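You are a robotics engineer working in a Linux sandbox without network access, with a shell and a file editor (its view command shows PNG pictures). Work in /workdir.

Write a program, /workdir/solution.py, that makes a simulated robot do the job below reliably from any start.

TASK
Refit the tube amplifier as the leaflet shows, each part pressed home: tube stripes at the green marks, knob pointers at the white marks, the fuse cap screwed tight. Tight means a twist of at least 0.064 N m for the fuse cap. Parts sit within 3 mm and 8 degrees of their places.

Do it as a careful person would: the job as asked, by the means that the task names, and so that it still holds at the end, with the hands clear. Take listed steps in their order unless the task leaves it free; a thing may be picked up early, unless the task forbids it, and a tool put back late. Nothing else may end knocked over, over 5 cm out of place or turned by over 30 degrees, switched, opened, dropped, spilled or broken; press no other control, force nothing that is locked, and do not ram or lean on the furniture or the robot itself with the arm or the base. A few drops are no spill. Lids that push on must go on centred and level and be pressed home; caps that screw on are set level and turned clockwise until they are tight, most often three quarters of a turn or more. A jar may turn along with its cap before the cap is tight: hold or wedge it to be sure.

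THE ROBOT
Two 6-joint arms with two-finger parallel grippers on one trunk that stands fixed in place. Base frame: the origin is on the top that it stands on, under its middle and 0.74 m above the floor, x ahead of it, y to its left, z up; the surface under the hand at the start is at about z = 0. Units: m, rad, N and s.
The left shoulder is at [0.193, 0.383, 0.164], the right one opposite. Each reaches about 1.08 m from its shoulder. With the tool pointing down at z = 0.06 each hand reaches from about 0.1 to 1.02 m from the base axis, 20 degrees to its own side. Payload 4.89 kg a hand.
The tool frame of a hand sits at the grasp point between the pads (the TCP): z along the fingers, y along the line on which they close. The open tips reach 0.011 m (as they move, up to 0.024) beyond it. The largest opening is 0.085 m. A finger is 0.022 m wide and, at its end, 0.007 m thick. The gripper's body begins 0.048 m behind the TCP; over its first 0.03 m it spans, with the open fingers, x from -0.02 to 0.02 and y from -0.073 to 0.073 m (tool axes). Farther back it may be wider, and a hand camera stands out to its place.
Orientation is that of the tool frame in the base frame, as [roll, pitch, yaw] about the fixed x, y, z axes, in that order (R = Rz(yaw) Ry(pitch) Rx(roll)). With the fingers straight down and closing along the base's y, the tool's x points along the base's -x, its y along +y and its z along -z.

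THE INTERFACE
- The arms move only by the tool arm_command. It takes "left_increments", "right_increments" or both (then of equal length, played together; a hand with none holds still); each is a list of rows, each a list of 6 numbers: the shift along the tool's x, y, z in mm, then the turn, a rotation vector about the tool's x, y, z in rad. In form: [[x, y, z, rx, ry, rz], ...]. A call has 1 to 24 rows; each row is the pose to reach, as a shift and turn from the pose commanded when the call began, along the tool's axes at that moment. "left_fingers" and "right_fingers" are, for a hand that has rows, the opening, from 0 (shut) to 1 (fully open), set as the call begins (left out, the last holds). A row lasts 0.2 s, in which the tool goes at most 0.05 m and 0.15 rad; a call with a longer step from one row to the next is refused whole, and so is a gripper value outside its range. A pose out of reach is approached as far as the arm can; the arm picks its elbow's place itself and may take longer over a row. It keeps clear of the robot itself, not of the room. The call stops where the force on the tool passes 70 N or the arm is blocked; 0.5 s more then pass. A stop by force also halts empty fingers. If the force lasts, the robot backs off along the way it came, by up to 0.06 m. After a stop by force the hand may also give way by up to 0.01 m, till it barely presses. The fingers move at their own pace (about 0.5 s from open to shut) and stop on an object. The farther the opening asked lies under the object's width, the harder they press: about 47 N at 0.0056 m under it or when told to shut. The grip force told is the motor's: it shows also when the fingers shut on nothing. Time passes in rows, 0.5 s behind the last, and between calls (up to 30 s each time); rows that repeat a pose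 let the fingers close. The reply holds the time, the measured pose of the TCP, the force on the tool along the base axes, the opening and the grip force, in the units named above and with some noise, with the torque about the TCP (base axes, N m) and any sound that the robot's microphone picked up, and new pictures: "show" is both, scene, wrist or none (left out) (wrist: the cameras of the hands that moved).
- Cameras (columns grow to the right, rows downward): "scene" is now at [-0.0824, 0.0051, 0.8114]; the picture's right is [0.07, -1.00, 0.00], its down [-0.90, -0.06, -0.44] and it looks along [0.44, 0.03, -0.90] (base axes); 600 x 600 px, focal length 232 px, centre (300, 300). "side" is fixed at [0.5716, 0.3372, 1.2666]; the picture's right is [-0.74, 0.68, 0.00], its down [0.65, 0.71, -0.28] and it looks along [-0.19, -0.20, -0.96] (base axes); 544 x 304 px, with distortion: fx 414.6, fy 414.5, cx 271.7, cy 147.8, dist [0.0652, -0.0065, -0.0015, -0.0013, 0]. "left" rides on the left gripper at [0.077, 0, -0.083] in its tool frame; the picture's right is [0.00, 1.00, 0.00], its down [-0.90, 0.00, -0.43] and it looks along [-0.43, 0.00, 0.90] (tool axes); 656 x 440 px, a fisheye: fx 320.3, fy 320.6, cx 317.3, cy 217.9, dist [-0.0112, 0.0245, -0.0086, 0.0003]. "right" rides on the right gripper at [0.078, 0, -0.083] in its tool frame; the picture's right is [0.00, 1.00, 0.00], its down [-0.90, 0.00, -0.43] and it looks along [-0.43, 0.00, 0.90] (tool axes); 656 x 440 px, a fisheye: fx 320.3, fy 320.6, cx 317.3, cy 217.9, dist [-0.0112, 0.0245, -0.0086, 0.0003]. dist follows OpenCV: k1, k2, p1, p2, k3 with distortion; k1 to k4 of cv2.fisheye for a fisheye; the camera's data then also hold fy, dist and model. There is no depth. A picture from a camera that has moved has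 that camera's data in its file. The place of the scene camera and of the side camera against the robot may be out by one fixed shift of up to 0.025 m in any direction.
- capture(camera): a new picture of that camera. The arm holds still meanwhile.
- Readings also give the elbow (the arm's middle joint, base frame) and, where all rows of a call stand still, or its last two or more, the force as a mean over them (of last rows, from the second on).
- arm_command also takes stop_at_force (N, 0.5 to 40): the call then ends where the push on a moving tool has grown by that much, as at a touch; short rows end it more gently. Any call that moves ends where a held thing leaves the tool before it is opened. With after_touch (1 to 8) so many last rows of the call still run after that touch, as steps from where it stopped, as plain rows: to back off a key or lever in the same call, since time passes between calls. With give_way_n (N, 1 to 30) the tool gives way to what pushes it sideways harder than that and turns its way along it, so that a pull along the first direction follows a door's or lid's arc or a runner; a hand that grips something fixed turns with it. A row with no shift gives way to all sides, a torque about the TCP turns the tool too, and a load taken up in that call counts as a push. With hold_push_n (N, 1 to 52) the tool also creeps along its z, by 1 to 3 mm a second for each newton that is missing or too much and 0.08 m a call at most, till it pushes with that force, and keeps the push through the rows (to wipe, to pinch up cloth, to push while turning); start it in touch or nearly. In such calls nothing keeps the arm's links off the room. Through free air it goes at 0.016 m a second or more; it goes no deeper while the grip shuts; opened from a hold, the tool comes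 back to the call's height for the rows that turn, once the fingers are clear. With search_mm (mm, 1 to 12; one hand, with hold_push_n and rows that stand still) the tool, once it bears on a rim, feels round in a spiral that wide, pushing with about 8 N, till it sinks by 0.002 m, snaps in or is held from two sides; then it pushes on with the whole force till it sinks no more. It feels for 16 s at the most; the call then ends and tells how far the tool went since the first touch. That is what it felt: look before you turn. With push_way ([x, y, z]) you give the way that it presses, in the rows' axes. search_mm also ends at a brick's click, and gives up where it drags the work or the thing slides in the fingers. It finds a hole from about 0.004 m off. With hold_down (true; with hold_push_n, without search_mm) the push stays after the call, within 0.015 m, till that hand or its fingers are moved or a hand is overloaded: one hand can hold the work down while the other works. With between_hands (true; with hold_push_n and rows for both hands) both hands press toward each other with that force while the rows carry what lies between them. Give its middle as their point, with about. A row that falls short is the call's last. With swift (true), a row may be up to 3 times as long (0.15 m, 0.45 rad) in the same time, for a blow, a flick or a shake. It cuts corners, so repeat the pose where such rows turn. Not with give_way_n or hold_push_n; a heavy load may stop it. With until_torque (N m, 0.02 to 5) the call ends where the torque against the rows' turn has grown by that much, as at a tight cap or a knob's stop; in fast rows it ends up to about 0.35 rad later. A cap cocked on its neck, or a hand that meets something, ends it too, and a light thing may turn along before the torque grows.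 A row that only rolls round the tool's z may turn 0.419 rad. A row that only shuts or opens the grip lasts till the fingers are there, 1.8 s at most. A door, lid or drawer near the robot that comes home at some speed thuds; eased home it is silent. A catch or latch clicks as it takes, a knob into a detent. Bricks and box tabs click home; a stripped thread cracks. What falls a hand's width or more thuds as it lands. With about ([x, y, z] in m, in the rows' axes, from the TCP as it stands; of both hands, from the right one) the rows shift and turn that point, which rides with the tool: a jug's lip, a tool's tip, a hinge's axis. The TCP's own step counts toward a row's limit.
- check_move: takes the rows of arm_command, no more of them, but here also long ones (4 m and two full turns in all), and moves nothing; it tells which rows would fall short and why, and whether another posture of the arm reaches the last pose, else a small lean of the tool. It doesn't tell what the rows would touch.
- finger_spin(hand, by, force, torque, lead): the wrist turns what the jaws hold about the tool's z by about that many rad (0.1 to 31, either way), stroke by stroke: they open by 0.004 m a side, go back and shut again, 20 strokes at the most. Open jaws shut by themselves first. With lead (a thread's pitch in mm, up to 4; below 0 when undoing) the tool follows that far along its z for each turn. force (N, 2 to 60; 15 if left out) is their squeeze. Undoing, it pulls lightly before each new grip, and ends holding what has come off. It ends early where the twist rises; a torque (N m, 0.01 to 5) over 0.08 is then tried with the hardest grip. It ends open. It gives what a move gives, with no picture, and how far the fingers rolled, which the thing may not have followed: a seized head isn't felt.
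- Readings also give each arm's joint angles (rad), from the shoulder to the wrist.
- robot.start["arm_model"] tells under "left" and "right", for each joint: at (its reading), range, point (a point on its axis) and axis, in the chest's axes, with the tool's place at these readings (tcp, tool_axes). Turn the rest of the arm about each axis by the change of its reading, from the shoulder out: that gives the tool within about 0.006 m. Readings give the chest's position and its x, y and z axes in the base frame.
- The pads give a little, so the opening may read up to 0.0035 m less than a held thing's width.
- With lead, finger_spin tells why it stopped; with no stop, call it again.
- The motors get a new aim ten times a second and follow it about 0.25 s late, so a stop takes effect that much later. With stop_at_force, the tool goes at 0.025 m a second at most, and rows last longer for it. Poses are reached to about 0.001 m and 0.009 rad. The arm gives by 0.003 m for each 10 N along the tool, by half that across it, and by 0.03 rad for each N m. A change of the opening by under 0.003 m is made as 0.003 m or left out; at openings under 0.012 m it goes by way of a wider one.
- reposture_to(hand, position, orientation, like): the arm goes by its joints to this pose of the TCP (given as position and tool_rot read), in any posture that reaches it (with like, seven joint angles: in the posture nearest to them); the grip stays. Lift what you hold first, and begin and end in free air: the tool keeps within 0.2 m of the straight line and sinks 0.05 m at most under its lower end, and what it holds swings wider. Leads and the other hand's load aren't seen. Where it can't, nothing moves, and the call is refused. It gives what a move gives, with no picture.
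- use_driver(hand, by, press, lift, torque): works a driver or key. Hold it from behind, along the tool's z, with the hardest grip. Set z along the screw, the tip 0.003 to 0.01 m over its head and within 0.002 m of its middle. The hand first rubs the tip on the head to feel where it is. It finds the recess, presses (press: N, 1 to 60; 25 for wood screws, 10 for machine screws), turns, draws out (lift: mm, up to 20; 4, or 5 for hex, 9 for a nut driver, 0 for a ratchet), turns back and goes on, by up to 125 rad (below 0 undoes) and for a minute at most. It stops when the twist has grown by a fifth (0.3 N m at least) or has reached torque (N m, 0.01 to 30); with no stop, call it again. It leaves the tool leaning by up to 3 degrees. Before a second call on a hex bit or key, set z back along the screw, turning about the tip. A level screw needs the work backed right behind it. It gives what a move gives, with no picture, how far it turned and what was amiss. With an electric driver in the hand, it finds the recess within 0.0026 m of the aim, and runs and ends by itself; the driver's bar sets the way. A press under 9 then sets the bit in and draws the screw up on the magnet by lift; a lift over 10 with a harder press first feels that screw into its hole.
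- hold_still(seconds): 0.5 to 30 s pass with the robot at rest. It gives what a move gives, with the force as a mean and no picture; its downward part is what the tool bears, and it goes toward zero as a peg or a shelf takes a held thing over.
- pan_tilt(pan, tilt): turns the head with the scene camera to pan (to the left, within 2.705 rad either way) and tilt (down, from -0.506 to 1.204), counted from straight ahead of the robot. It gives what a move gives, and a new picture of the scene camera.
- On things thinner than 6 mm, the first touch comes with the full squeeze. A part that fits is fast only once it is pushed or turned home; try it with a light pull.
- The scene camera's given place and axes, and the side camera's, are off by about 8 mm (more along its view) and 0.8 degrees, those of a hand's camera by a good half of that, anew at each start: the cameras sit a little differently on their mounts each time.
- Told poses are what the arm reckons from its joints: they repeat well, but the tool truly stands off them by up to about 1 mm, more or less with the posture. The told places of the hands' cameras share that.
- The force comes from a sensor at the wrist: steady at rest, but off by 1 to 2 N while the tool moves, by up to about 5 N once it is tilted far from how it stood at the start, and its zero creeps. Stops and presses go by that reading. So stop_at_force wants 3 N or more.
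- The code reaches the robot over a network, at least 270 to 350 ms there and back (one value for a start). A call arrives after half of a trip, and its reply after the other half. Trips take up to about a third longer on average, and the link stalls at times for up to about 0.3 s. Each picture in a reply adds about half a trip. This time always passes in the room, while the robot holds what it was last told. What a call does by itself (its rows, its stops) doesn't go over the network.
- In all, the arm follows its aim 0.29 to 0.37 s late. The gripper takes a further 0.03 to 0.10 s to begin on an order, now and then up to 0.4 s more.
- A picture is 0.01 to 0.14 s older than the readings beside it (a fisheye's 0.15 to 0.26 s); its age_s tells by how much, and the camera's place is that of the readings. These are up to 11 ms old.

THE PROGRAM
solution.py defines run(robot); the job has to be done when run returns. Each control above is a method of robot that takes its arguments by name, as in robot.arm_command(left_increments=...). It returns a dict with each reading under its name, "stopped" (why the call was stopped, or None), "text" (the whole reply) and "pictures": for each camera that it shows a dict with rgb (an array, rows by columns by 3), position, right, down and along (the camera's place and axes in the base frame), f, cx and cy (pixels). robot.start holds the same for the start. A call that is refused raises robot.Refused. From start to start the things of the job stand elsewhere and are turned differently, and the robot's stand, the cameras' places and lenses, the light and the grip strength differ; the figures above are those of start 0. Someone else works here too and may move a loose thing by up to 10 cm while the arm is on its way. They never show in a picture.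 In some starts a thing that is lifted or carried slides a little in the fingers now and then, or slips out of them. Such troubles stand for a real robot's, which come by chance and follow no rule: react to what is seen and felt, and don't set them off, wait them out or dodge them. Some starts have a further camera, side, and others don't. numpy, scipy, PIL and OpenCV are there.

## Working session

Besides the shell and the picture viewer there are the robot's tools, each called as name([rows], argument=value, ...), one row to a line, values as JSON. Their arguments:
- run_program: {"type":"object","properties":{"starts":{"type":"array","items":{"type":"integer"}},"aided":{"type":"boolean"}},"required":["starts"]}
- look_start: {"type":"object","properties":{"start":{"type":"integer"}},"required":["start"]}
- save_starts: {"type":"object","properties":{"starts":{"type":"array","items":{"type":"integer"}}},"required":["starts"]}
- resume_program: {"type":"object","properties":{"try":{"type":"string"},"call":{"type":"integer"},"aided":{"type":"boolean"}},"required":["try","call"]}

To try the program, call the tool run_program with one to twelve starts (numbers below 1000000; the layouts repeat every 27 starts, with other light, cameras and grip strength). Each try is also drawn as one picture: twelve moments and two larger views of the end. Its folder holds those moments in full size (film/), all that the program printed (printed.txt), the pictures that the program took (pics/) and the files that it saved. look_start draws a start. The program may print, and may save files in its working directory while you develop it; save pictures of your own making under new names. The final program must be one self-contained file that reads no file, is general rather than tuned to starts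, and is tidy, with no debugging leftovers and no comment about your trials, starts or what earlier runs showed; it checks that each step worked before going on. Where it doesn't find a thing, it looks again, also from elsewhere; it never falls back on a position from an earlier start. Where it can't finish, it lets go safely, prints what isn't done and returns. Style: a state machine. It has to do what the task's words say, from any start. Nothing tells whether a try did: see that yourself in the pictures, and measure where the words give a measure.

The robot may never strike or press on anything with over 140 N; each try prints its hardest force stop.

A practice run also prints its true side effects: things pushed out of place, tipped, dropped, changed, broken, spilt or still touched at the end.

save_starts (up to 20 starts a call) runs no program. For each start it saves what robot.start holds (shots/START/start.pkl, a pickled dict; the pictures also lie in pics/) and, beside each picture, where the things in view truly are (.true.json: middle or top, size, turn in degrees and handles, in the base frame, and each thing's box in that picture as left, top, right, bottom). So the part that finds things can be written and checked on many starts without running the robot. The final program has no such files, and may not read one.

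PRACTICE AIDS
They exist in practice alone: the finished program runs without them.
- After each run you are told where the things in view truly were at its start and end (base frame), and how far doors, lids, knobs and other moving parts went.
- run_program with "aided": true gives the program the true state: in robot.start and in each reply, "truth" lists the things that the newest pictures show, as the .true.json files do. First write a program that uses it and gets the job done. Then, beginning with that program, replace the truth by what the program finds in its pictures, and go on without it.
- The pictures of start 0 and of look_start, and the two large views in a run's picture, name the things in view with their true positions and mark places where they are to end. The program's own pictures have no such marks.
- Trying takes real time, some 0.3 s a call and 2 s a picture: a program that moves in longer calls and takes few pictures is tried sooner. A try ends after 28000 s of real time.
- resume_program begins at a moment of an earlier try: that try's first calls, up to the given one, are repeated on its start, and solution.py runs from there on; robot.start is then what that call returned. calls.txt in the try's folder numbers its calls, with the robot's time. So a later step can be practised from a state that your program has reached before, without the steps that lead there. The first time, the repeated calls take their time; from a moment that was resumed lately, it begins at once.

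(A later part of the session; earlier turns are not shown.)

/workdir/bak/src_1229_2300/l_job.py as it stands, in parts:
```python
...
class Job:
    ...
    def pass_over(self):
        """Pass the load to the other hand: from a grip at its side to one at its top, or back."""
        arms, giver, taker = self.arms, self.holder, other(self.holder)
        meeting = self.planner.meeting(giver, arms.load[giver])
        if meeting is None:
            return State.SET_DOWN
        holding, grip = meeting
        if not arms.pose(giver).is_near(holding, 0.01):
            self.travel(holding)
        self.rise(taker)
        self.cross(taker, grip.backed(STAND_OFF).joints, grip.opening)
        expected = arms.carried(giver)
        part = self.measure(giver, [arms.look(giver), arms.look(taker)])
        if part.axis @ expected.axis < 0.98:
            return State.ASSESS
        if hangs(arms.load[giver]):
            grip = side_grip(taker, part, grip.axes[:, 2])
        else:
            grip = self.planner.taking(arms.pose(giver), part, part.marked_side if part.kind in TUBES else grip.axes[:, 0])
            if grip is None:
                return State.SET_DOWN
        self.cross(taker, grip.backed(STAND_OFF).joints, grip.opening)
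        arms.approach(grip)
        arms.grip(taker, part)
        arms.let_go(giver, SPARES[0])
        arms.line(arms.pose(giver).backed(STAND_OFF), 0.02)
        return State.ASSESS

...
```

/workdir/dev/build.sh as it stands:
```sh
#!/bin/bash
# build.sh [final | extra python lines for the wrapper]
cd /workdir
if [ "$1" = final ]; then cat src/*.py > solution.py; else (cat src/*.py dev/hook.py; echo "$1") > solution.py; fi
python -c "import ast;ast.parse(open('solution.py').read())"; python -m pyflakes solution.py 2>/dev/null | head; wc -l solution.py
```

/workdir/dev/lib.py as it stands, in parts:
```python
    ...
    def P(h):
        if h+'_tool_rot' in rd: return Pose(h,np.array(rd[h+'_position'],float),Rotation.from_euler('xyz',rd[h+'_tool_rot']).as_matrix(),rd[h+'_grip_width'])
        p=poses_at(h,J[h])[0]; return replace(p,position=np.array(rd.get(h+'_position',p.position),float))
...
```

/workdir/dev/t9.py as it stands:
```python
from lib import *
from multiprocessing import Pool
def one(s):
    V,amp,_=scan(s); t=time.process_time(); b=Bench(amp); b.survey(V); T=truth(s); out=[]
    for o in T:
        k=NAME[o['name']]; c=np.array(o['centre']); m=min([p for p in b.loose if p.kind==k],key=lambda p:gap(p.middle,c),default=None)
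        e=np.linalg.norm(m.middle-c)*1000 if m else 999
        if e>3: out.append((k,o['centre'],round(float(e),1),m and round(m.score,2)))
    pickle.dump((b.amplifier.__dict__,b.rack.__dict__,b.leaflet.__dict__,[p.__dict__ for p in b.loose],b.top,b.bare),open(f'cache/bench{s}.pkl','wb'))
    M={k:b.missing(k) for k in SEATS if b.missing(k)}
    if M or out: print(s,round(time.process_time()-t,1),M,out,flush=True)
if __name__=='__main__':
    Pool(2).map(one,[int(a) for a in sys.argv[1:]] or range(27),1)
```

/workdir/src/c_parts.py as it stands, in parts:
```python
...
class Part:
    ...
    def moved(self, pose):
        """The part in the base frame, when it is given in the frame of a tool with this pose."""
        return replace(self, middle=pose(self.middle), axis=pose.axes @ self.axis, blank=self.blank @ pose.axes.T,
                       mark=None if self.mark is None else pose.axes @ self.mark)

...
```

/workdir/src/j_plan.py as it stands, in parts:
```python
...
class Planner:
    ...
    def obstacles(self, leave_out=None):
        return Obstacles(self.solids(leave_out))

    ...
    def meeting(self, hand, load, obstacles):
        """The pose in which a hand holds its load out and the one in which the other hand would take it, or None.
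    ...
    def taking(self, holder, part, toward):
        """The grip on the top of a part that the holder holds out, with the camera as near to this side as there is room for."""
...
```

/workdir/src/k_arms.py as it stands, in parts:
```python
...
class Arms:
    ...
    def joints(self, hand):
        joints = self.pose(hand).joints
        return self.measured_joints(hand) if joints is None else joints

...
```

View /workdir/runs/027_start107/film.png

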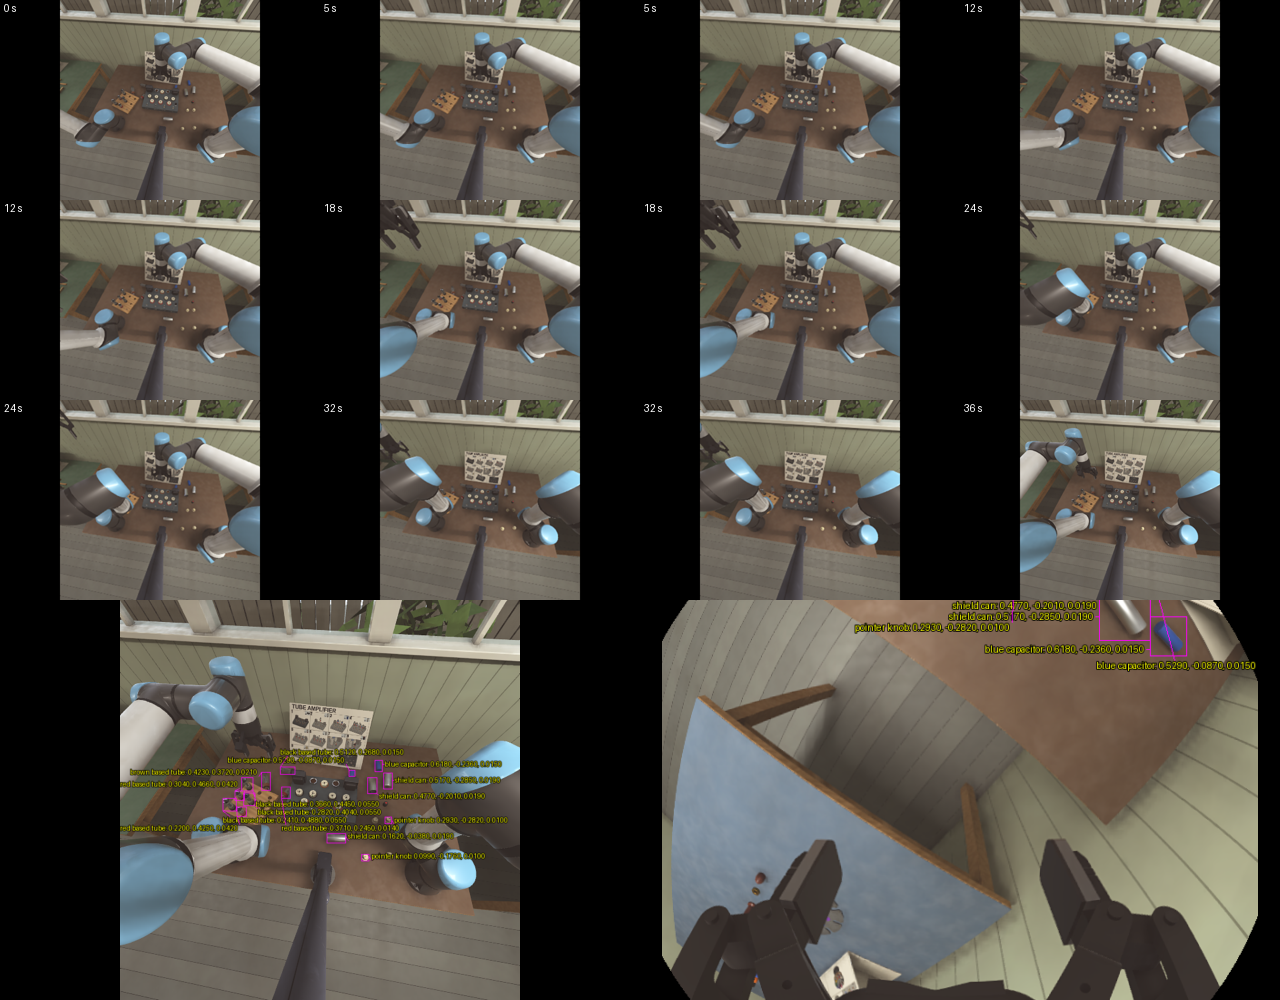

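```bash
cd /workdir/dev; export OMP_NUM_THREADS=1 OPENBLAS_NUM_THREADS=1; sed -i 's/self.planner.meeting(giver, arms.load\[giver\])/&/' dry.py; sed -n 60,100p dry.py; cat ../src/a_geometry.py | sed -n 1,112p; cat ../src/b_solids.py ../src/c_parts.py
```

```text
    step=job.step
    def st(x):
        F.state=x.name; seq.append(x.name)
        if os.environ.get('FROM') and x.name=='CHOOSE' and job.bench.rack is not None and not job.bench.fitted:
            job.bench.fitted=[(k,s) for k in SEATS for s in SEATS[k]][:int(os.environ['FROM'])]
            for k,s in job.bench.fitted: B.loose.remove(next(p for p in B.loose if p.kind==k))
        if os.environ.get('FROM') and not os.environ.get('TOPPLE'): print(x.name,job.kind,job.holder,None if job.part is None else job.part.middle.round(3),f'cpu{time.process_time()-t0:.0f}',flush=True); assert len(seq)<60
        out=step(x)
        if os.environ.get('TRACE') and x.name in('PICK','SET_DOWN','RECOVER'):
            print(layout,x.name,job.kind,[(h[0],job.arms.pose(h).position.round(2),job.arms.joints(h).round(2)) for h in HANDS if job.arms.pose(h).position[2]<0.25],F.log[-1:] if x.name=='RECOVER' else '',f'cpu{time.process_time()-t0:.0f}',flush=True)
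        if seq.count('RECOVER')>5: job.steps=999
        return out
    job.step=st; job.run()
    out=list(dict.fromkeys(x for x in F.log if 'refitted' not in x and 'is fitted' not in x and 'takes a twist' not in x))
    print(layout,f'cpu{time.process_time()-t0:.0f} t{F.t:.0f} n{F.n}',{k:seq.count(k) for k in('PASS_OVER','NUDGE','SET_DOWN','RECOVER') if k in seq},out[:7],len(out) if len(out)>7 else '',flush=True)
if __name__=='__main__':
    L=[int(a) for a in sys.argv[1:]] or range(27)
    one(L[0]) if len(L)==1 else Pool(2).map(one,L,1)
"""Refit the tube amplifier in the order of its leaflet.

The hand cameras are calibrated on the amplifier's sockets and survey the table.  A state machine then
takes each part in turn: it looks at it from close by, grips it, passes a lying part to the other hand
so that it hangs upright, measures how it sits in the fingers, presses it home and checks the result.
All lengths are in metres and all angles in radians, in the base frame unless said otherwise.
"""
from contextlib import suppress
from dataclasses import dataclass, field, replace
from enum import Enum, auto
from functools import cached_property, lru_cache
from itertools import product

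import cv2
import numpy as np
from scipy import ndimage
from scipy.optimize import least_squares
from scipy.spatial.transform import Rotation

MM = 0.001
X, Y, Z = np.eye(3)
DOWN = np.diag([-1.0, 1.0, -1.0])
HANDS = ("left", "right")


# ---------------------------------------------------------------- geometry

def turn(axis, angle):
    return Rotation.from_rotvec(np.asarray(axis) * angle).as_matrix()


def rotvec(matrix):
    return Rotation.from_matrix(matrix).as_rotvec()


def unit(vector):
    return vector / np.linalg.norm(vector, axis=-1, keepdims=True)


def wrap(angle):
    return (angle + np.pi) % (2 * np.pi) - np.pi


def level(angle):
    """The level unit vector(s) with this heading."""
    return np.stack([np.cos(angle), np.sin(angle), np.zeros_like(angle)], -1)


def heading(vector):
    return np.arctan2(vector[..., 1], vector[..., 0])


def elevation(vector):
    return np.arctan2(vector[2], np.hypot(vector[0], vector[1]))


def rising(angle, rise):
    """The unit vector(s) with this heading and elevation."""
    return level(angle) * np.cos(rise)[..., None] + Z * np.sin(rise)[..., None]


def at_height(point, z):
    return np.array([point[0], point[1], z])


def gap(a, b):
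    """The distance of two points, seen from above."""
    return np.hypot(a[0] - b[0], a[1] - b[1])


def facing(angle, tilt=0.0):
    """Fingers down and the camera looking toward this heading; a positive tilt makes it look steeper."""
    return turn(Z, angle) @ turn(Y, tilt) @ DOWN


def frame_about(axis, toward=X):
    """Axes whose z is this axis and whose x leans toward the given direction."""
    z = unit(axis)
    y = unit(np.cross(z, toward + 1e-4 * Y))
    return np.stack([np.cross(y, z), y, z], -1)


def grid(middle, across, along, half_across, half_along, step):
    """The points of a plane, one per pixel: columns run across, rows along."""
    a = np.arange(-round(half_across / step), round(half_across / step) + 1) * step
    b = np.arange(-round(half_along / step), round(half_along / step) + 1) * step
    return middle + a[None, :, None] * across + b[:, None, None] * along


def peak(values):
    """The index of the largest value, refined by a parabola along each axis, and that value."""
    index = np.array(np.unravel_index(np.argmax(values), values.shape))
    fine = index.astype(float)
    top = values[tuple(index)]
    for axis, step in enumerate(np.eye(values.ndim, dtype=int)):
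        if 0 < index[axis] < values.shape[axis] - 1:
            before, after = values[tuple(index - step)], values[tuple(index + step)]
            fine[axis] += 0.5 * (before - after) / min(before - 2 * top + after, -1e-12)
    return fine, float(top)


# ---------------------------------------------------------------- the arms

SHOULDER = np.array([0.06, -0.42, 0.164])
UPPER_ARM, FOREARM, WRIST_SIDE, WRIST_LINK, WRIST_TO_TCP = 0.425, 0.392, 0.134, 0.1, 0.242
JOINT_RANGE = np.array([[-2.9, 2.9], [-1.6, 1.9], [0.25, 2.72], [-1.1, 4.7], [0.35, 2.79], [-3.02, 3.02]])
MIRROR = {"right": np.array([1.0, 1.0, 1.0]), "left": np.array([1.0, -1.0, 1.0])}


def other(hand):
    return "left" if hand == "right" else "right"



# ---------------------------------------------------------------- solids

@dataclass
class Frame:
    """Where a thing stands on the table: its origin and its heading."""
    origin: np.ndarray
    angle: float

    def __call__(self, local):
        return self.origin + np.asarray(local, float) @ turn(Z, self.angle).T

    def local(self, points):
        return (points - self.origin) @ turn(Z, self.angle)

    def box(self, low, high):
        """The box between two corners that are given in this frame, in mm."""
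        low, high = np.array(low) * MM, np.array(high) * MM
        return Box(self((low + high) / 2), turn(Z, self.angle), np.abs(high - low) / 2)


@dataclass
class Box:
    middle: np.ndarray
    axes: np.ndarray
    half: np.ndarray

    def distance(self, points):
        beyond = np.abs((points - self.middle) @ self.axes) - self.half
        return np.linalg.norm(np.maximum(beyond, 0), axis=-1) + np.minimum(beyond.max(-1), 0)

    def skin(self):
        corners = np.stack(np.meshgrid(*[np.linspace(-1, 1, 5)] * 3), -1).reshape(-1, 3)
        return self.middle + (corners * self.half) @ self.axes.T


@dataclass
class Cylinder:
    start: np.ndarray
    end: np.ndarray
    radius: float

    def distance(self, points):
        axis, offset = unit(self.end - self.start), points - (self.start + self.end) / 2
        along = offset @ axis
        out = np.linalg.norm(offset - along[..., None] * axis, axis=-1) - self.radius
        past = np.abs(along) - np.linalg.norm(self.end - self.start) / 2
        return np.hypot(np.maximum(out, 0), np.maximum(past, 0)) + np.minimum(np.maximum(out, past), 0)

    def skin(self, rings=6):
        circle = level(np.linspace(0, 2 * np.pi, 12, endpoint=False)) @ frame_about(self.end - self.start).T
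        return (np.linspace(self.start, self.end, rings)[:, None] + self.radius * circle).reshape(-1, 3)


def clear_of(solids):
    """A test that tells which points these solids leave in sight of an eye."""
    def in_sight(points, eye):
        sight_lines = points[:, None] + unit(eye - points)[:, None] * np.geomspace(2 * MM, 0.16, 20)[:, None]
        return np.all([solid.distance(sight_lines).min(1) > 0 for solid in solids], 0)

    return in_sight


def link_solids(hand, joints):
    """The links of an arm as cylinders that reach over their joints."""
    links = [(a[0], b[0], radius, unit(b[0] - a[0]) * radius) for a, b, radius in forward(hand, joints)[2]]
    return [Cylinder(a - over, b + over, radius) for a, b, radius, over in links]


POST = [Cylinder(-0.01 * Z, 0.03 * Z, 0.055), Cylinder(np.array([0, 0, 0.0]), np.array([-0.08, 0, 0.9]), 0.04)]
WIDEST = 0.085


def finger_reach(width):
    """How far the finger tips reach beyond the TCP at this opening."""
    return np.interp(width, [0.0, 0.02, 0.04, 0.06, 0.085], [0.0235, 0.0235, 0.0225, 0.019, 0.011])


def hand_blocks(width):
    """The gripper as flat blocks in tool axes: for each the corners (y, z) of its side and its range of x, in mm."""
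    inner, tip = width / 2 / MM, finger_reach(width) / MM
    finger = [([(inner, tip), (inner + 7, tip), (inner + 7, tip - 5), (inner, tip - 5)], (-11, 11)),
              ([(inner, tip - 5), (inner + 13, tip - 6), (inner + 16, tip - 36), (inner, tip - 38)], (-11, 11)),
              ([(inner + 4, tip - 38), (inner + 24, tip - 37), (inner + 31, tip - 46), (inner + 4, tip - 52)], (-19, 19)),
              ([(inner + 4, tip - 52), (inner + 31, tip - 46), (71, -72), (20, -62)], (-19, 19)),
              ([(20, -62), (71, -72), (71, -92), (20, -92)], (-20, 20))]
    mirrored = [([(-y, z) for y, z in corners], span) for corners, span in finger]
    body = [([(-25, -48), (25, -48), (25, -80), (-25, -80)], (-20, 20)),
            ([(-39, -80), (39, -80), (39, -130), (-39, -130)], (-30, 39)),
            ([(-18, -81), (18, -81), (18, -125), (-18, -125)], (-57, -30)),
            ([(-24, -80), (24, -80), (24, -125), (-24, -125)], (39, 102))]
    return finger + mirrored + body


def block_points(corners, span, pitch):
    """Points on the faces of a block, about a pitch apart."""
    a, b, c, d = np.array(corners, float)
    count = lambda *lengths: int(np.ceil(max(lengths) / pitch)) + 1
    u = np.linspace(0, 1, count(np.linalg.norm(b - a), np.linalg.norm(c - d)))[:, None, None]
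    v = np.linspace(0, 1, count(np.linalg.norm(d - a), np.linalg.norm(c - b)))[None, :, None]
    side = (a + u * (b - a)) * (1 - v) + (d + u * (c - d)) * v
    rim = np.vstack([side[0], side[-1], side[1:-1, 0], side[1:-1, -1]])
    return np.array([(x, y, z) for x in np.linspace(*span, count(span[1] - span[0]))
                     for y, z in (side.reshape(-1, 2) if x in span else rim)]) * MM


@lru_cache(maxsize=None)
def hand_points(width_mm, pitch):
    return np.vstack([block_points(corners, span, pitch) for corners, span in hand_blocks(width_mm * MM)])


@dataclass(frozen=True, eq=False)
class Pose:
    """A hand's TCP, its tool axes and the opening of its fingers."""
    hand: str
    position: np.ndarray
    axes: np.ndarray
    opening: float = WIDEST

    def __call__(self, local):
        return self.position + local @ self.axes.T

    def shifted(self, offset):
        return replace(self, position=self.position + offset)

    def backed(self, distance):
        return self.shifted(-distance * self.axes[:, 2])

    def rolled(self, angle):
        return replace(self, axes=self.axes @ turn(Z, angle))

    def opened(self, spare):
        return replace(self, opening=min(self.opening + spare, WIDEST))

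    def is_near(self, pose, distance):
        """Whether the fingers lie within this distance of those of another pose."""
        marks = np.vstack([np.zeros(3), 0.05 * np.eye(3)])
        return np.linalg.norm(self(marks) - pose(marks), axis=1).max() < distance

    @cached_property
    def joints(self):
        return inverse(self.hand, self.position, self.axes)

    def points(self, pitch):
        return self(hand_points(round(self.opening / MM), pitch))

    def bodies(self):
        """Points on each block of the gripper: ten of the fingers, the palm, and those behind it."""
        return [self(block_points(*block, 12)) for block in hand_blocks(self.opening)]

    def pads(self):
        """The ends of the two fingers as boxes."""
        half = np.array([11, 7, 19]) * MM
        return [Box(self(np.array([0, side * (self.opening / 2 + half[1]), finger_reach(self.opening) - half[2]])), self.axes, half) for side in (-1, 1)]

    def boxes(self):
        """The gripper as a few boxes."""
        tip, side = finger_reach(self.opening) / MM, self.opening / 2 / MM
        blocks = np.array([[(-11, -side - 16, -16), (11, side + 16, tip)], [(-19, -side - 31, -45), (19, side + 31, tip - 37)],
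                           [(-20, -71, -92), (20, 71, -45)], [(-57, -39, -130), (102, 39, -80)]]) * MM
        return [Box(self((low + high) / 2), self.axes, (high - low) / 2) for low, high in blocks]


def poses_at(hand, joints, opening=WIDEST):
    return [Pose(hand, tcp, axes, opening) for tcp, axes in zip(*forward(hand, joints)[:2])]


# ---------------------------------------------------------------- the parts

class Shape:
    """A body of revolution with a colour that tells it from the others.

    Its outline runs from foot to top as (height, radius, colour from there on), in mm."""

    def __init__(self, telling, outline):
        self.telling = telling
        self.length = outline[-1][0] * MM
        self.heights = np.array([row[0] for row in outline]) * MM - self.length / 2
        self.radii = np.array([row[1] for row in outline]) * MM
        self.colours = [row[2] for row in outline[:-1]]
        self.radius = self.radii.max()
        self.corners = np.stack([self.radii, 0 * self.radii, self.heights], -1)
        self.slopes = unit(np.diff(self.corners, axis=0))
        self.normals = np.cross(Y, self.slopes)

    def radius_at(self, height):
        return np.interp(height, self.heights, self.radii, left=0.0, right=0.0)

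    def support(self, rise):
        """The height of the middle over what the part rests on, when its axis rises by this angle."""
        rise = np.asarray(rise)[..., None]
        return (self.radii * np.abs(np.cos(rise)) - self.heights * np.sin(rise)).max(-1)

    @property
    def resting_rise(self):
        rises = np.radians(np.arange(-10, 10, 0.25))
        return rises[np.argmin(self.support(rises))]


def tube(colour, base, glass, dome):
    pins = [(0, 0, None), (0, 4, None), (2, 10, None), (14, 10, colour), (14, base[1], colour)]
    return Shape(colour, pins + [(*corner, "glass") for corner in [base] + glass] + [(*corner, "dome") for corner in dome] + [(dome[-1][0], 0, None)])


SHAPES = {
    "brown tube": tube("brown", (34, 16.4), [(35.3, 15.2), (66, 20.8), (76.5, 21.9), (94, 15.9)], [(107.9, 13.6), (115, 10.3), (117, 5)]),
    "black tube": tube("black", (30.5, 15.5), [(32, 15.1)], [(87.9, 14.7), (94.8, 11.2), (97.3, 5)]),
    "red tube": tube("red", (27.4, 14.3), [(28.6, 13.5)], [(63.6, 12.7), (69.4, 9.9), (71.3, 4.5)]),
    "capacitor": Shape("blue", [(0, 0, "blue"), (0, 13.4, "blue"), (1, 14.4, "blue"), (59, 14.4, "blue"), (60, 13.4, "blue"), (61.2, 11.5, None), (61.2, 0, None)]),
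    "shield can": Shape("metal", [(0, 0, None), (0, 18.2, "metal"), (0, 19, "metal"), (76, 19, "metal"), (81.6, 17, "mirror"), (81.6, 7.8, None), (81.6, 0, None)]),
    "fuse": Shape("metal", [(0, 0, "metal"), (0, 3.0, "metal"), (32, 3.0, "metal"), (32, 0, None)]),
    "fuse cap": Shape("red", [(0, 0, "black"), (0, 9.6, "black"), (26.3, 9.6, "black"), (26.3, 5, "red"), (26.3, 0, None)]),
    "knob": Shape("cream", [(0, 0, "cream"), (0, 14.6, "cream"), (1.5, 14.6, "cream"), (4, 11.2, "cream"), (19, 10.2, "cream"), (19, 0, None)]),
}


@dataclass(eq=False)
class Part:
    """A part with its middle and its axis from foot to top.

    mark is the way that its stripe or pointer faces, once seen; blank lists the ways in which it was not found;
    certainty sums up how clearly its ends were told apart."""
    kind: str
    middle: np.ndarray
    axis: np.ndarray
    mark: np.ndarray = None
    blank: np.ndarray = field(default_factory=lambda: np.zeros((0, 3)))
    certainty: float = 0.0
    score: float = 0.0

    @property
    def shape(self):
        return SHAPES[self.kind]

    def at(self, height):
        """The point of the axis at this height over the foot."""
        return self.middle + (height - self.shape.length / 2) * self.axis

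    @property
    def is_upright(self):
        return self.axis[2] > 0.95

    @property
    def is_on_end(self):
        return abs(self.axis[2]) > 0.95

    @property
    def floor(self):
        """The height of its lowest point."""
        return self.middle[2] - self.shape.support(elevation(self.axis))

    @property
    def marked_side(self):
        """The way that the mark faces, or else the side that has been looked at least."""
        if self.mark is not None:
            return self.mark
        sides = level(np.radians(np.arange(0, 360, 10))) @ frame_about(self.axis).T
        return sides[np.exp(5 * sides @ self.blank.T).sum(1).argmin()]

    def reversed(self):
        return replace(self, axis=-self.axis, certainty=-self.certainty)

    def moved(self, pose):
        """The part in the base frame, when it is given in the frame of a tool with this pose."""
        return replace(self, middle=pose(self.middle), axis=pose.axes @ self.axis, blank=self.blank @ pose.axes.T,
                       mark=None if self.mark is None else pose.axes @ self.mark)

    def relative(self, pose):
        """The part in the frame of a tool with this pose."""
        return self.moved(Pose(pose.hand, -pose.axes.T @ pose.position, pose.axes.T))

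    def solids(self):
        s = self.shape
        return [Cylinder(self.middle + a * self.axis, self.middle + b * self.axis, max(r, t))
                for a, b, r, t in zip(s.heights, s.heights[1:], s.radii, s.radii[1:]) if b - a > 2.5 * MM]


def settled(kind, place, floor, axis):
    """A part with this axis that rests on a floor of this height."""
    return Part(kind, at_height(place, floor + SHAPES[kind].support(elevation(axis))), axis)


def standing(kind, place, floor):
    return settled(kind, place, floor, Z)


def grip_width(load):
    """How wide the pads stand when they hold a part that lies so in the tool's frame."""
    heights = np.linspace(-0.5, 0.5, 60) * load.shape.length
    x, _, z = (load.middle + heights[:, None] * load.axis).T
    outside = np.maximum(np.abs(x) - 11 * MM, np.abs(z - 4.5 * MM) - 18 * MM)
    return 2 * load.shape.radius_at(heights[outside <= max(outside.min(), 0)]).max()
```

```bash
cd /workdir/dev; export OMP_NUM_THREADS=1 OPENBLAS_NUM_THREADS=1; sed -i 's/P.meeting(hand,load)/P.meeting(hand,load,P.obstacles())/' t80.py; cat >> t80.py <<'E'
print('meeting',[(p.hand,p.position.round(3),p.joints.round(2)) for p in P.meeting(hand,load,P.obstacles())])
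h,t=P.meeting(hand,load,P.obstacles()); g=P.taking(h,load.moved(h),t.axes[:,0]); print(g.joints.round(2))
E
python t80.py | tail -2; while pgrep -f t9.py >/dev/null; do sleep 5; done; cat /tmp/t9.log
```

```text
meeting [('right', array([ 0.31 , -0.056,  0.289]), array([ 0.08, -0.5 ,  2.44,  2.08,  0.53, -1.41])), ('left', array([ 0.31 , -0.004,  0.308]), array([ 0.29, -0.32,  2.38,  2.52,  0.59, -1.03]))]
[ 0.29 -0.32  2.38  2.52  0.59 -1.03]
6 33.5 {} [('black tube', [0.462, 0.254, 0.015], 5.2, 0.41), ('knob', [0.214, -0.297, 0.01], 3.3, 0.53)]
11 44.3 {} [('red tube', [0.397, 0.244, 0.033], 5.3, 0.41)]
15 27.7 {} [('black tube', [0.525, 0.402, 0.015], 3.4, 0.53)]
19 27.8 {} [('knob', [0.121, -0.278, 0.01], 3.3, 0.49)]
```

```bash
cd /workdir/dev; export OMP_NUM_THREADS=1 OPENBLAS_NUM_THREADS=1; (python dry.py 14 25 26 4 9 11 20 23 5 17 12 24 0 1 2 3 6 7 8 10 13 15 16 18 19 21 22 > /tmp/dry.log 2>&1 &); sleep 570; cut -c1-400 /tmp/dry.log
```

```text
14 cpu47 t1581 n672 {'PASS_OVER': 9, 'NUDGE': 1} ['TOUCH SURVEY brown tube right -1 [ 0.653 -0.281  0.29 ]'] 
25 cpu49 t1645 n695 {'PASS_OVER': 12, 'RECOVER': 2} ['[black tube] Setback: the right arm fell short of [-0.008  0.261  0.095].', '[black tube] Setback: the right arm fell short of [-0.012  0.254  0.066].'] 
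4 cpu43 t1694 n708 {'PASS_OVER': 11, 'NUDGE': 1, 'SET_DOWN': 1} [] 
26 cpu61 t1500 n648 {'PASS_OVER': 8, 'NUDGE': 1} ['TOUCH RELEASE red tube left -0 [0.304 0.05  0.124]'] 
9 cpu42 t1664 n698 {'PASS_OVER': 11, 'SET_DOWN': 2} [] 
11 cpu74 t1731 n728 {'PASS_OVER': 15, 'SET_DOWN': 1} [] 
20 cpu54 t1559 n662 {'PASS_OVER': 8, 'SET_DOWN': 1} [] 
23 cpu50 t1537 n658 {'PASS_OVER': 9, 'NUDGE': 1} [] 
5 cpu58 t1541 n670 {'PASS_OVER': 12} [] 
17 cpu37 t1492 n652 {'PASS_OVER': 10} [] 
12 cpu53 t1650 n684 {'PASS_OVER': 10, 'NUDGE': 1, 'SET_DOWN': 1, 'RECOVER': 1} ['[shield can] Setback: the left arm fell short of [ 0.025 -0.265  0.087].'] 
24 cpu37 t1475 n646 {'PASS_OVER': 10} [] 
0 cpu46 t1352 n608 {'PASS_OVER': 6} [] 
1 cpu42 t1466 n642 {'PASS_OVER': 9} [] 
3 cpu32 t1515 n650 {'PASS_OVER': 9} [] 
2 cpu47 t1500 n646 {'PASS_OVER': 8, 'NUDGE': 1} [] 
6 cpu49 t1746 n734 {'PASS_OVER': 14, 'SET_DOWN': 2} [] 
7 cpu51 t1538 n663 {'PASS_OVER': 10} ['TOUCH RELEASE knob left 0 [0.256 0.174 0.087]', 'TOUCH RELEASE knob right 0 [0.256 0.091 0.087]', 'TOUCH RELEASE knob right 0 [0.256 0.009 0.087]', 'TOUCH RELEASE None left 0 [ 0.256 -0.074  0.087]'] 
8 cpu63 t1639 n699 {'PASS_OVER': 13} [] 
10 cpu54 t1574 n677 {'PASS_OVER': 12} [] 
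15 cpu48 t1712 n728 {'PASS_OVER': 16, 'SET_DOWN': 1} [] 
```

```bash
cd /workdir; dev/build.sh final; cp -r src bak/src_1229_2320; cp solution.py bak/final_1229_2320.py; grep -n "open(\|pickle\|truth\|start [0-9]\|run 0\|TODO\|debug" solution.py; awk 'length>150' solution.py | wc -l; for i in $(seq 40); do pgrep -f dry.py >/dev/null || break; sleep 5; done; tail -6 /tmp/dry.log | cut -c1-300; free -m
```

```text
2523 solution.py
9
13 cpu78 t1622 n692 {'PASS_OVER': 11, 'NUDGE': 1, 'SET_DOWN': 1} [] 
16 cpu74 t1636 n690 {'PASS_OVER': 12} [] 
18 cpu54 t1513 n652 {'PASS_OVER': 10} [] 
19 cpu51 t1527 n658 {'PASS_OVER': 10} [] 
21 cpu45 t1584 n670 {'PASS_OVER': 10} [] 
22 cpu64 t1565 n672 {'PASS_OVER': 10} [] 
               total        used        free      shared  buff/cache   available
Mem:            3984         339        3417          13         477        3645
Swap:              0           0           0
```

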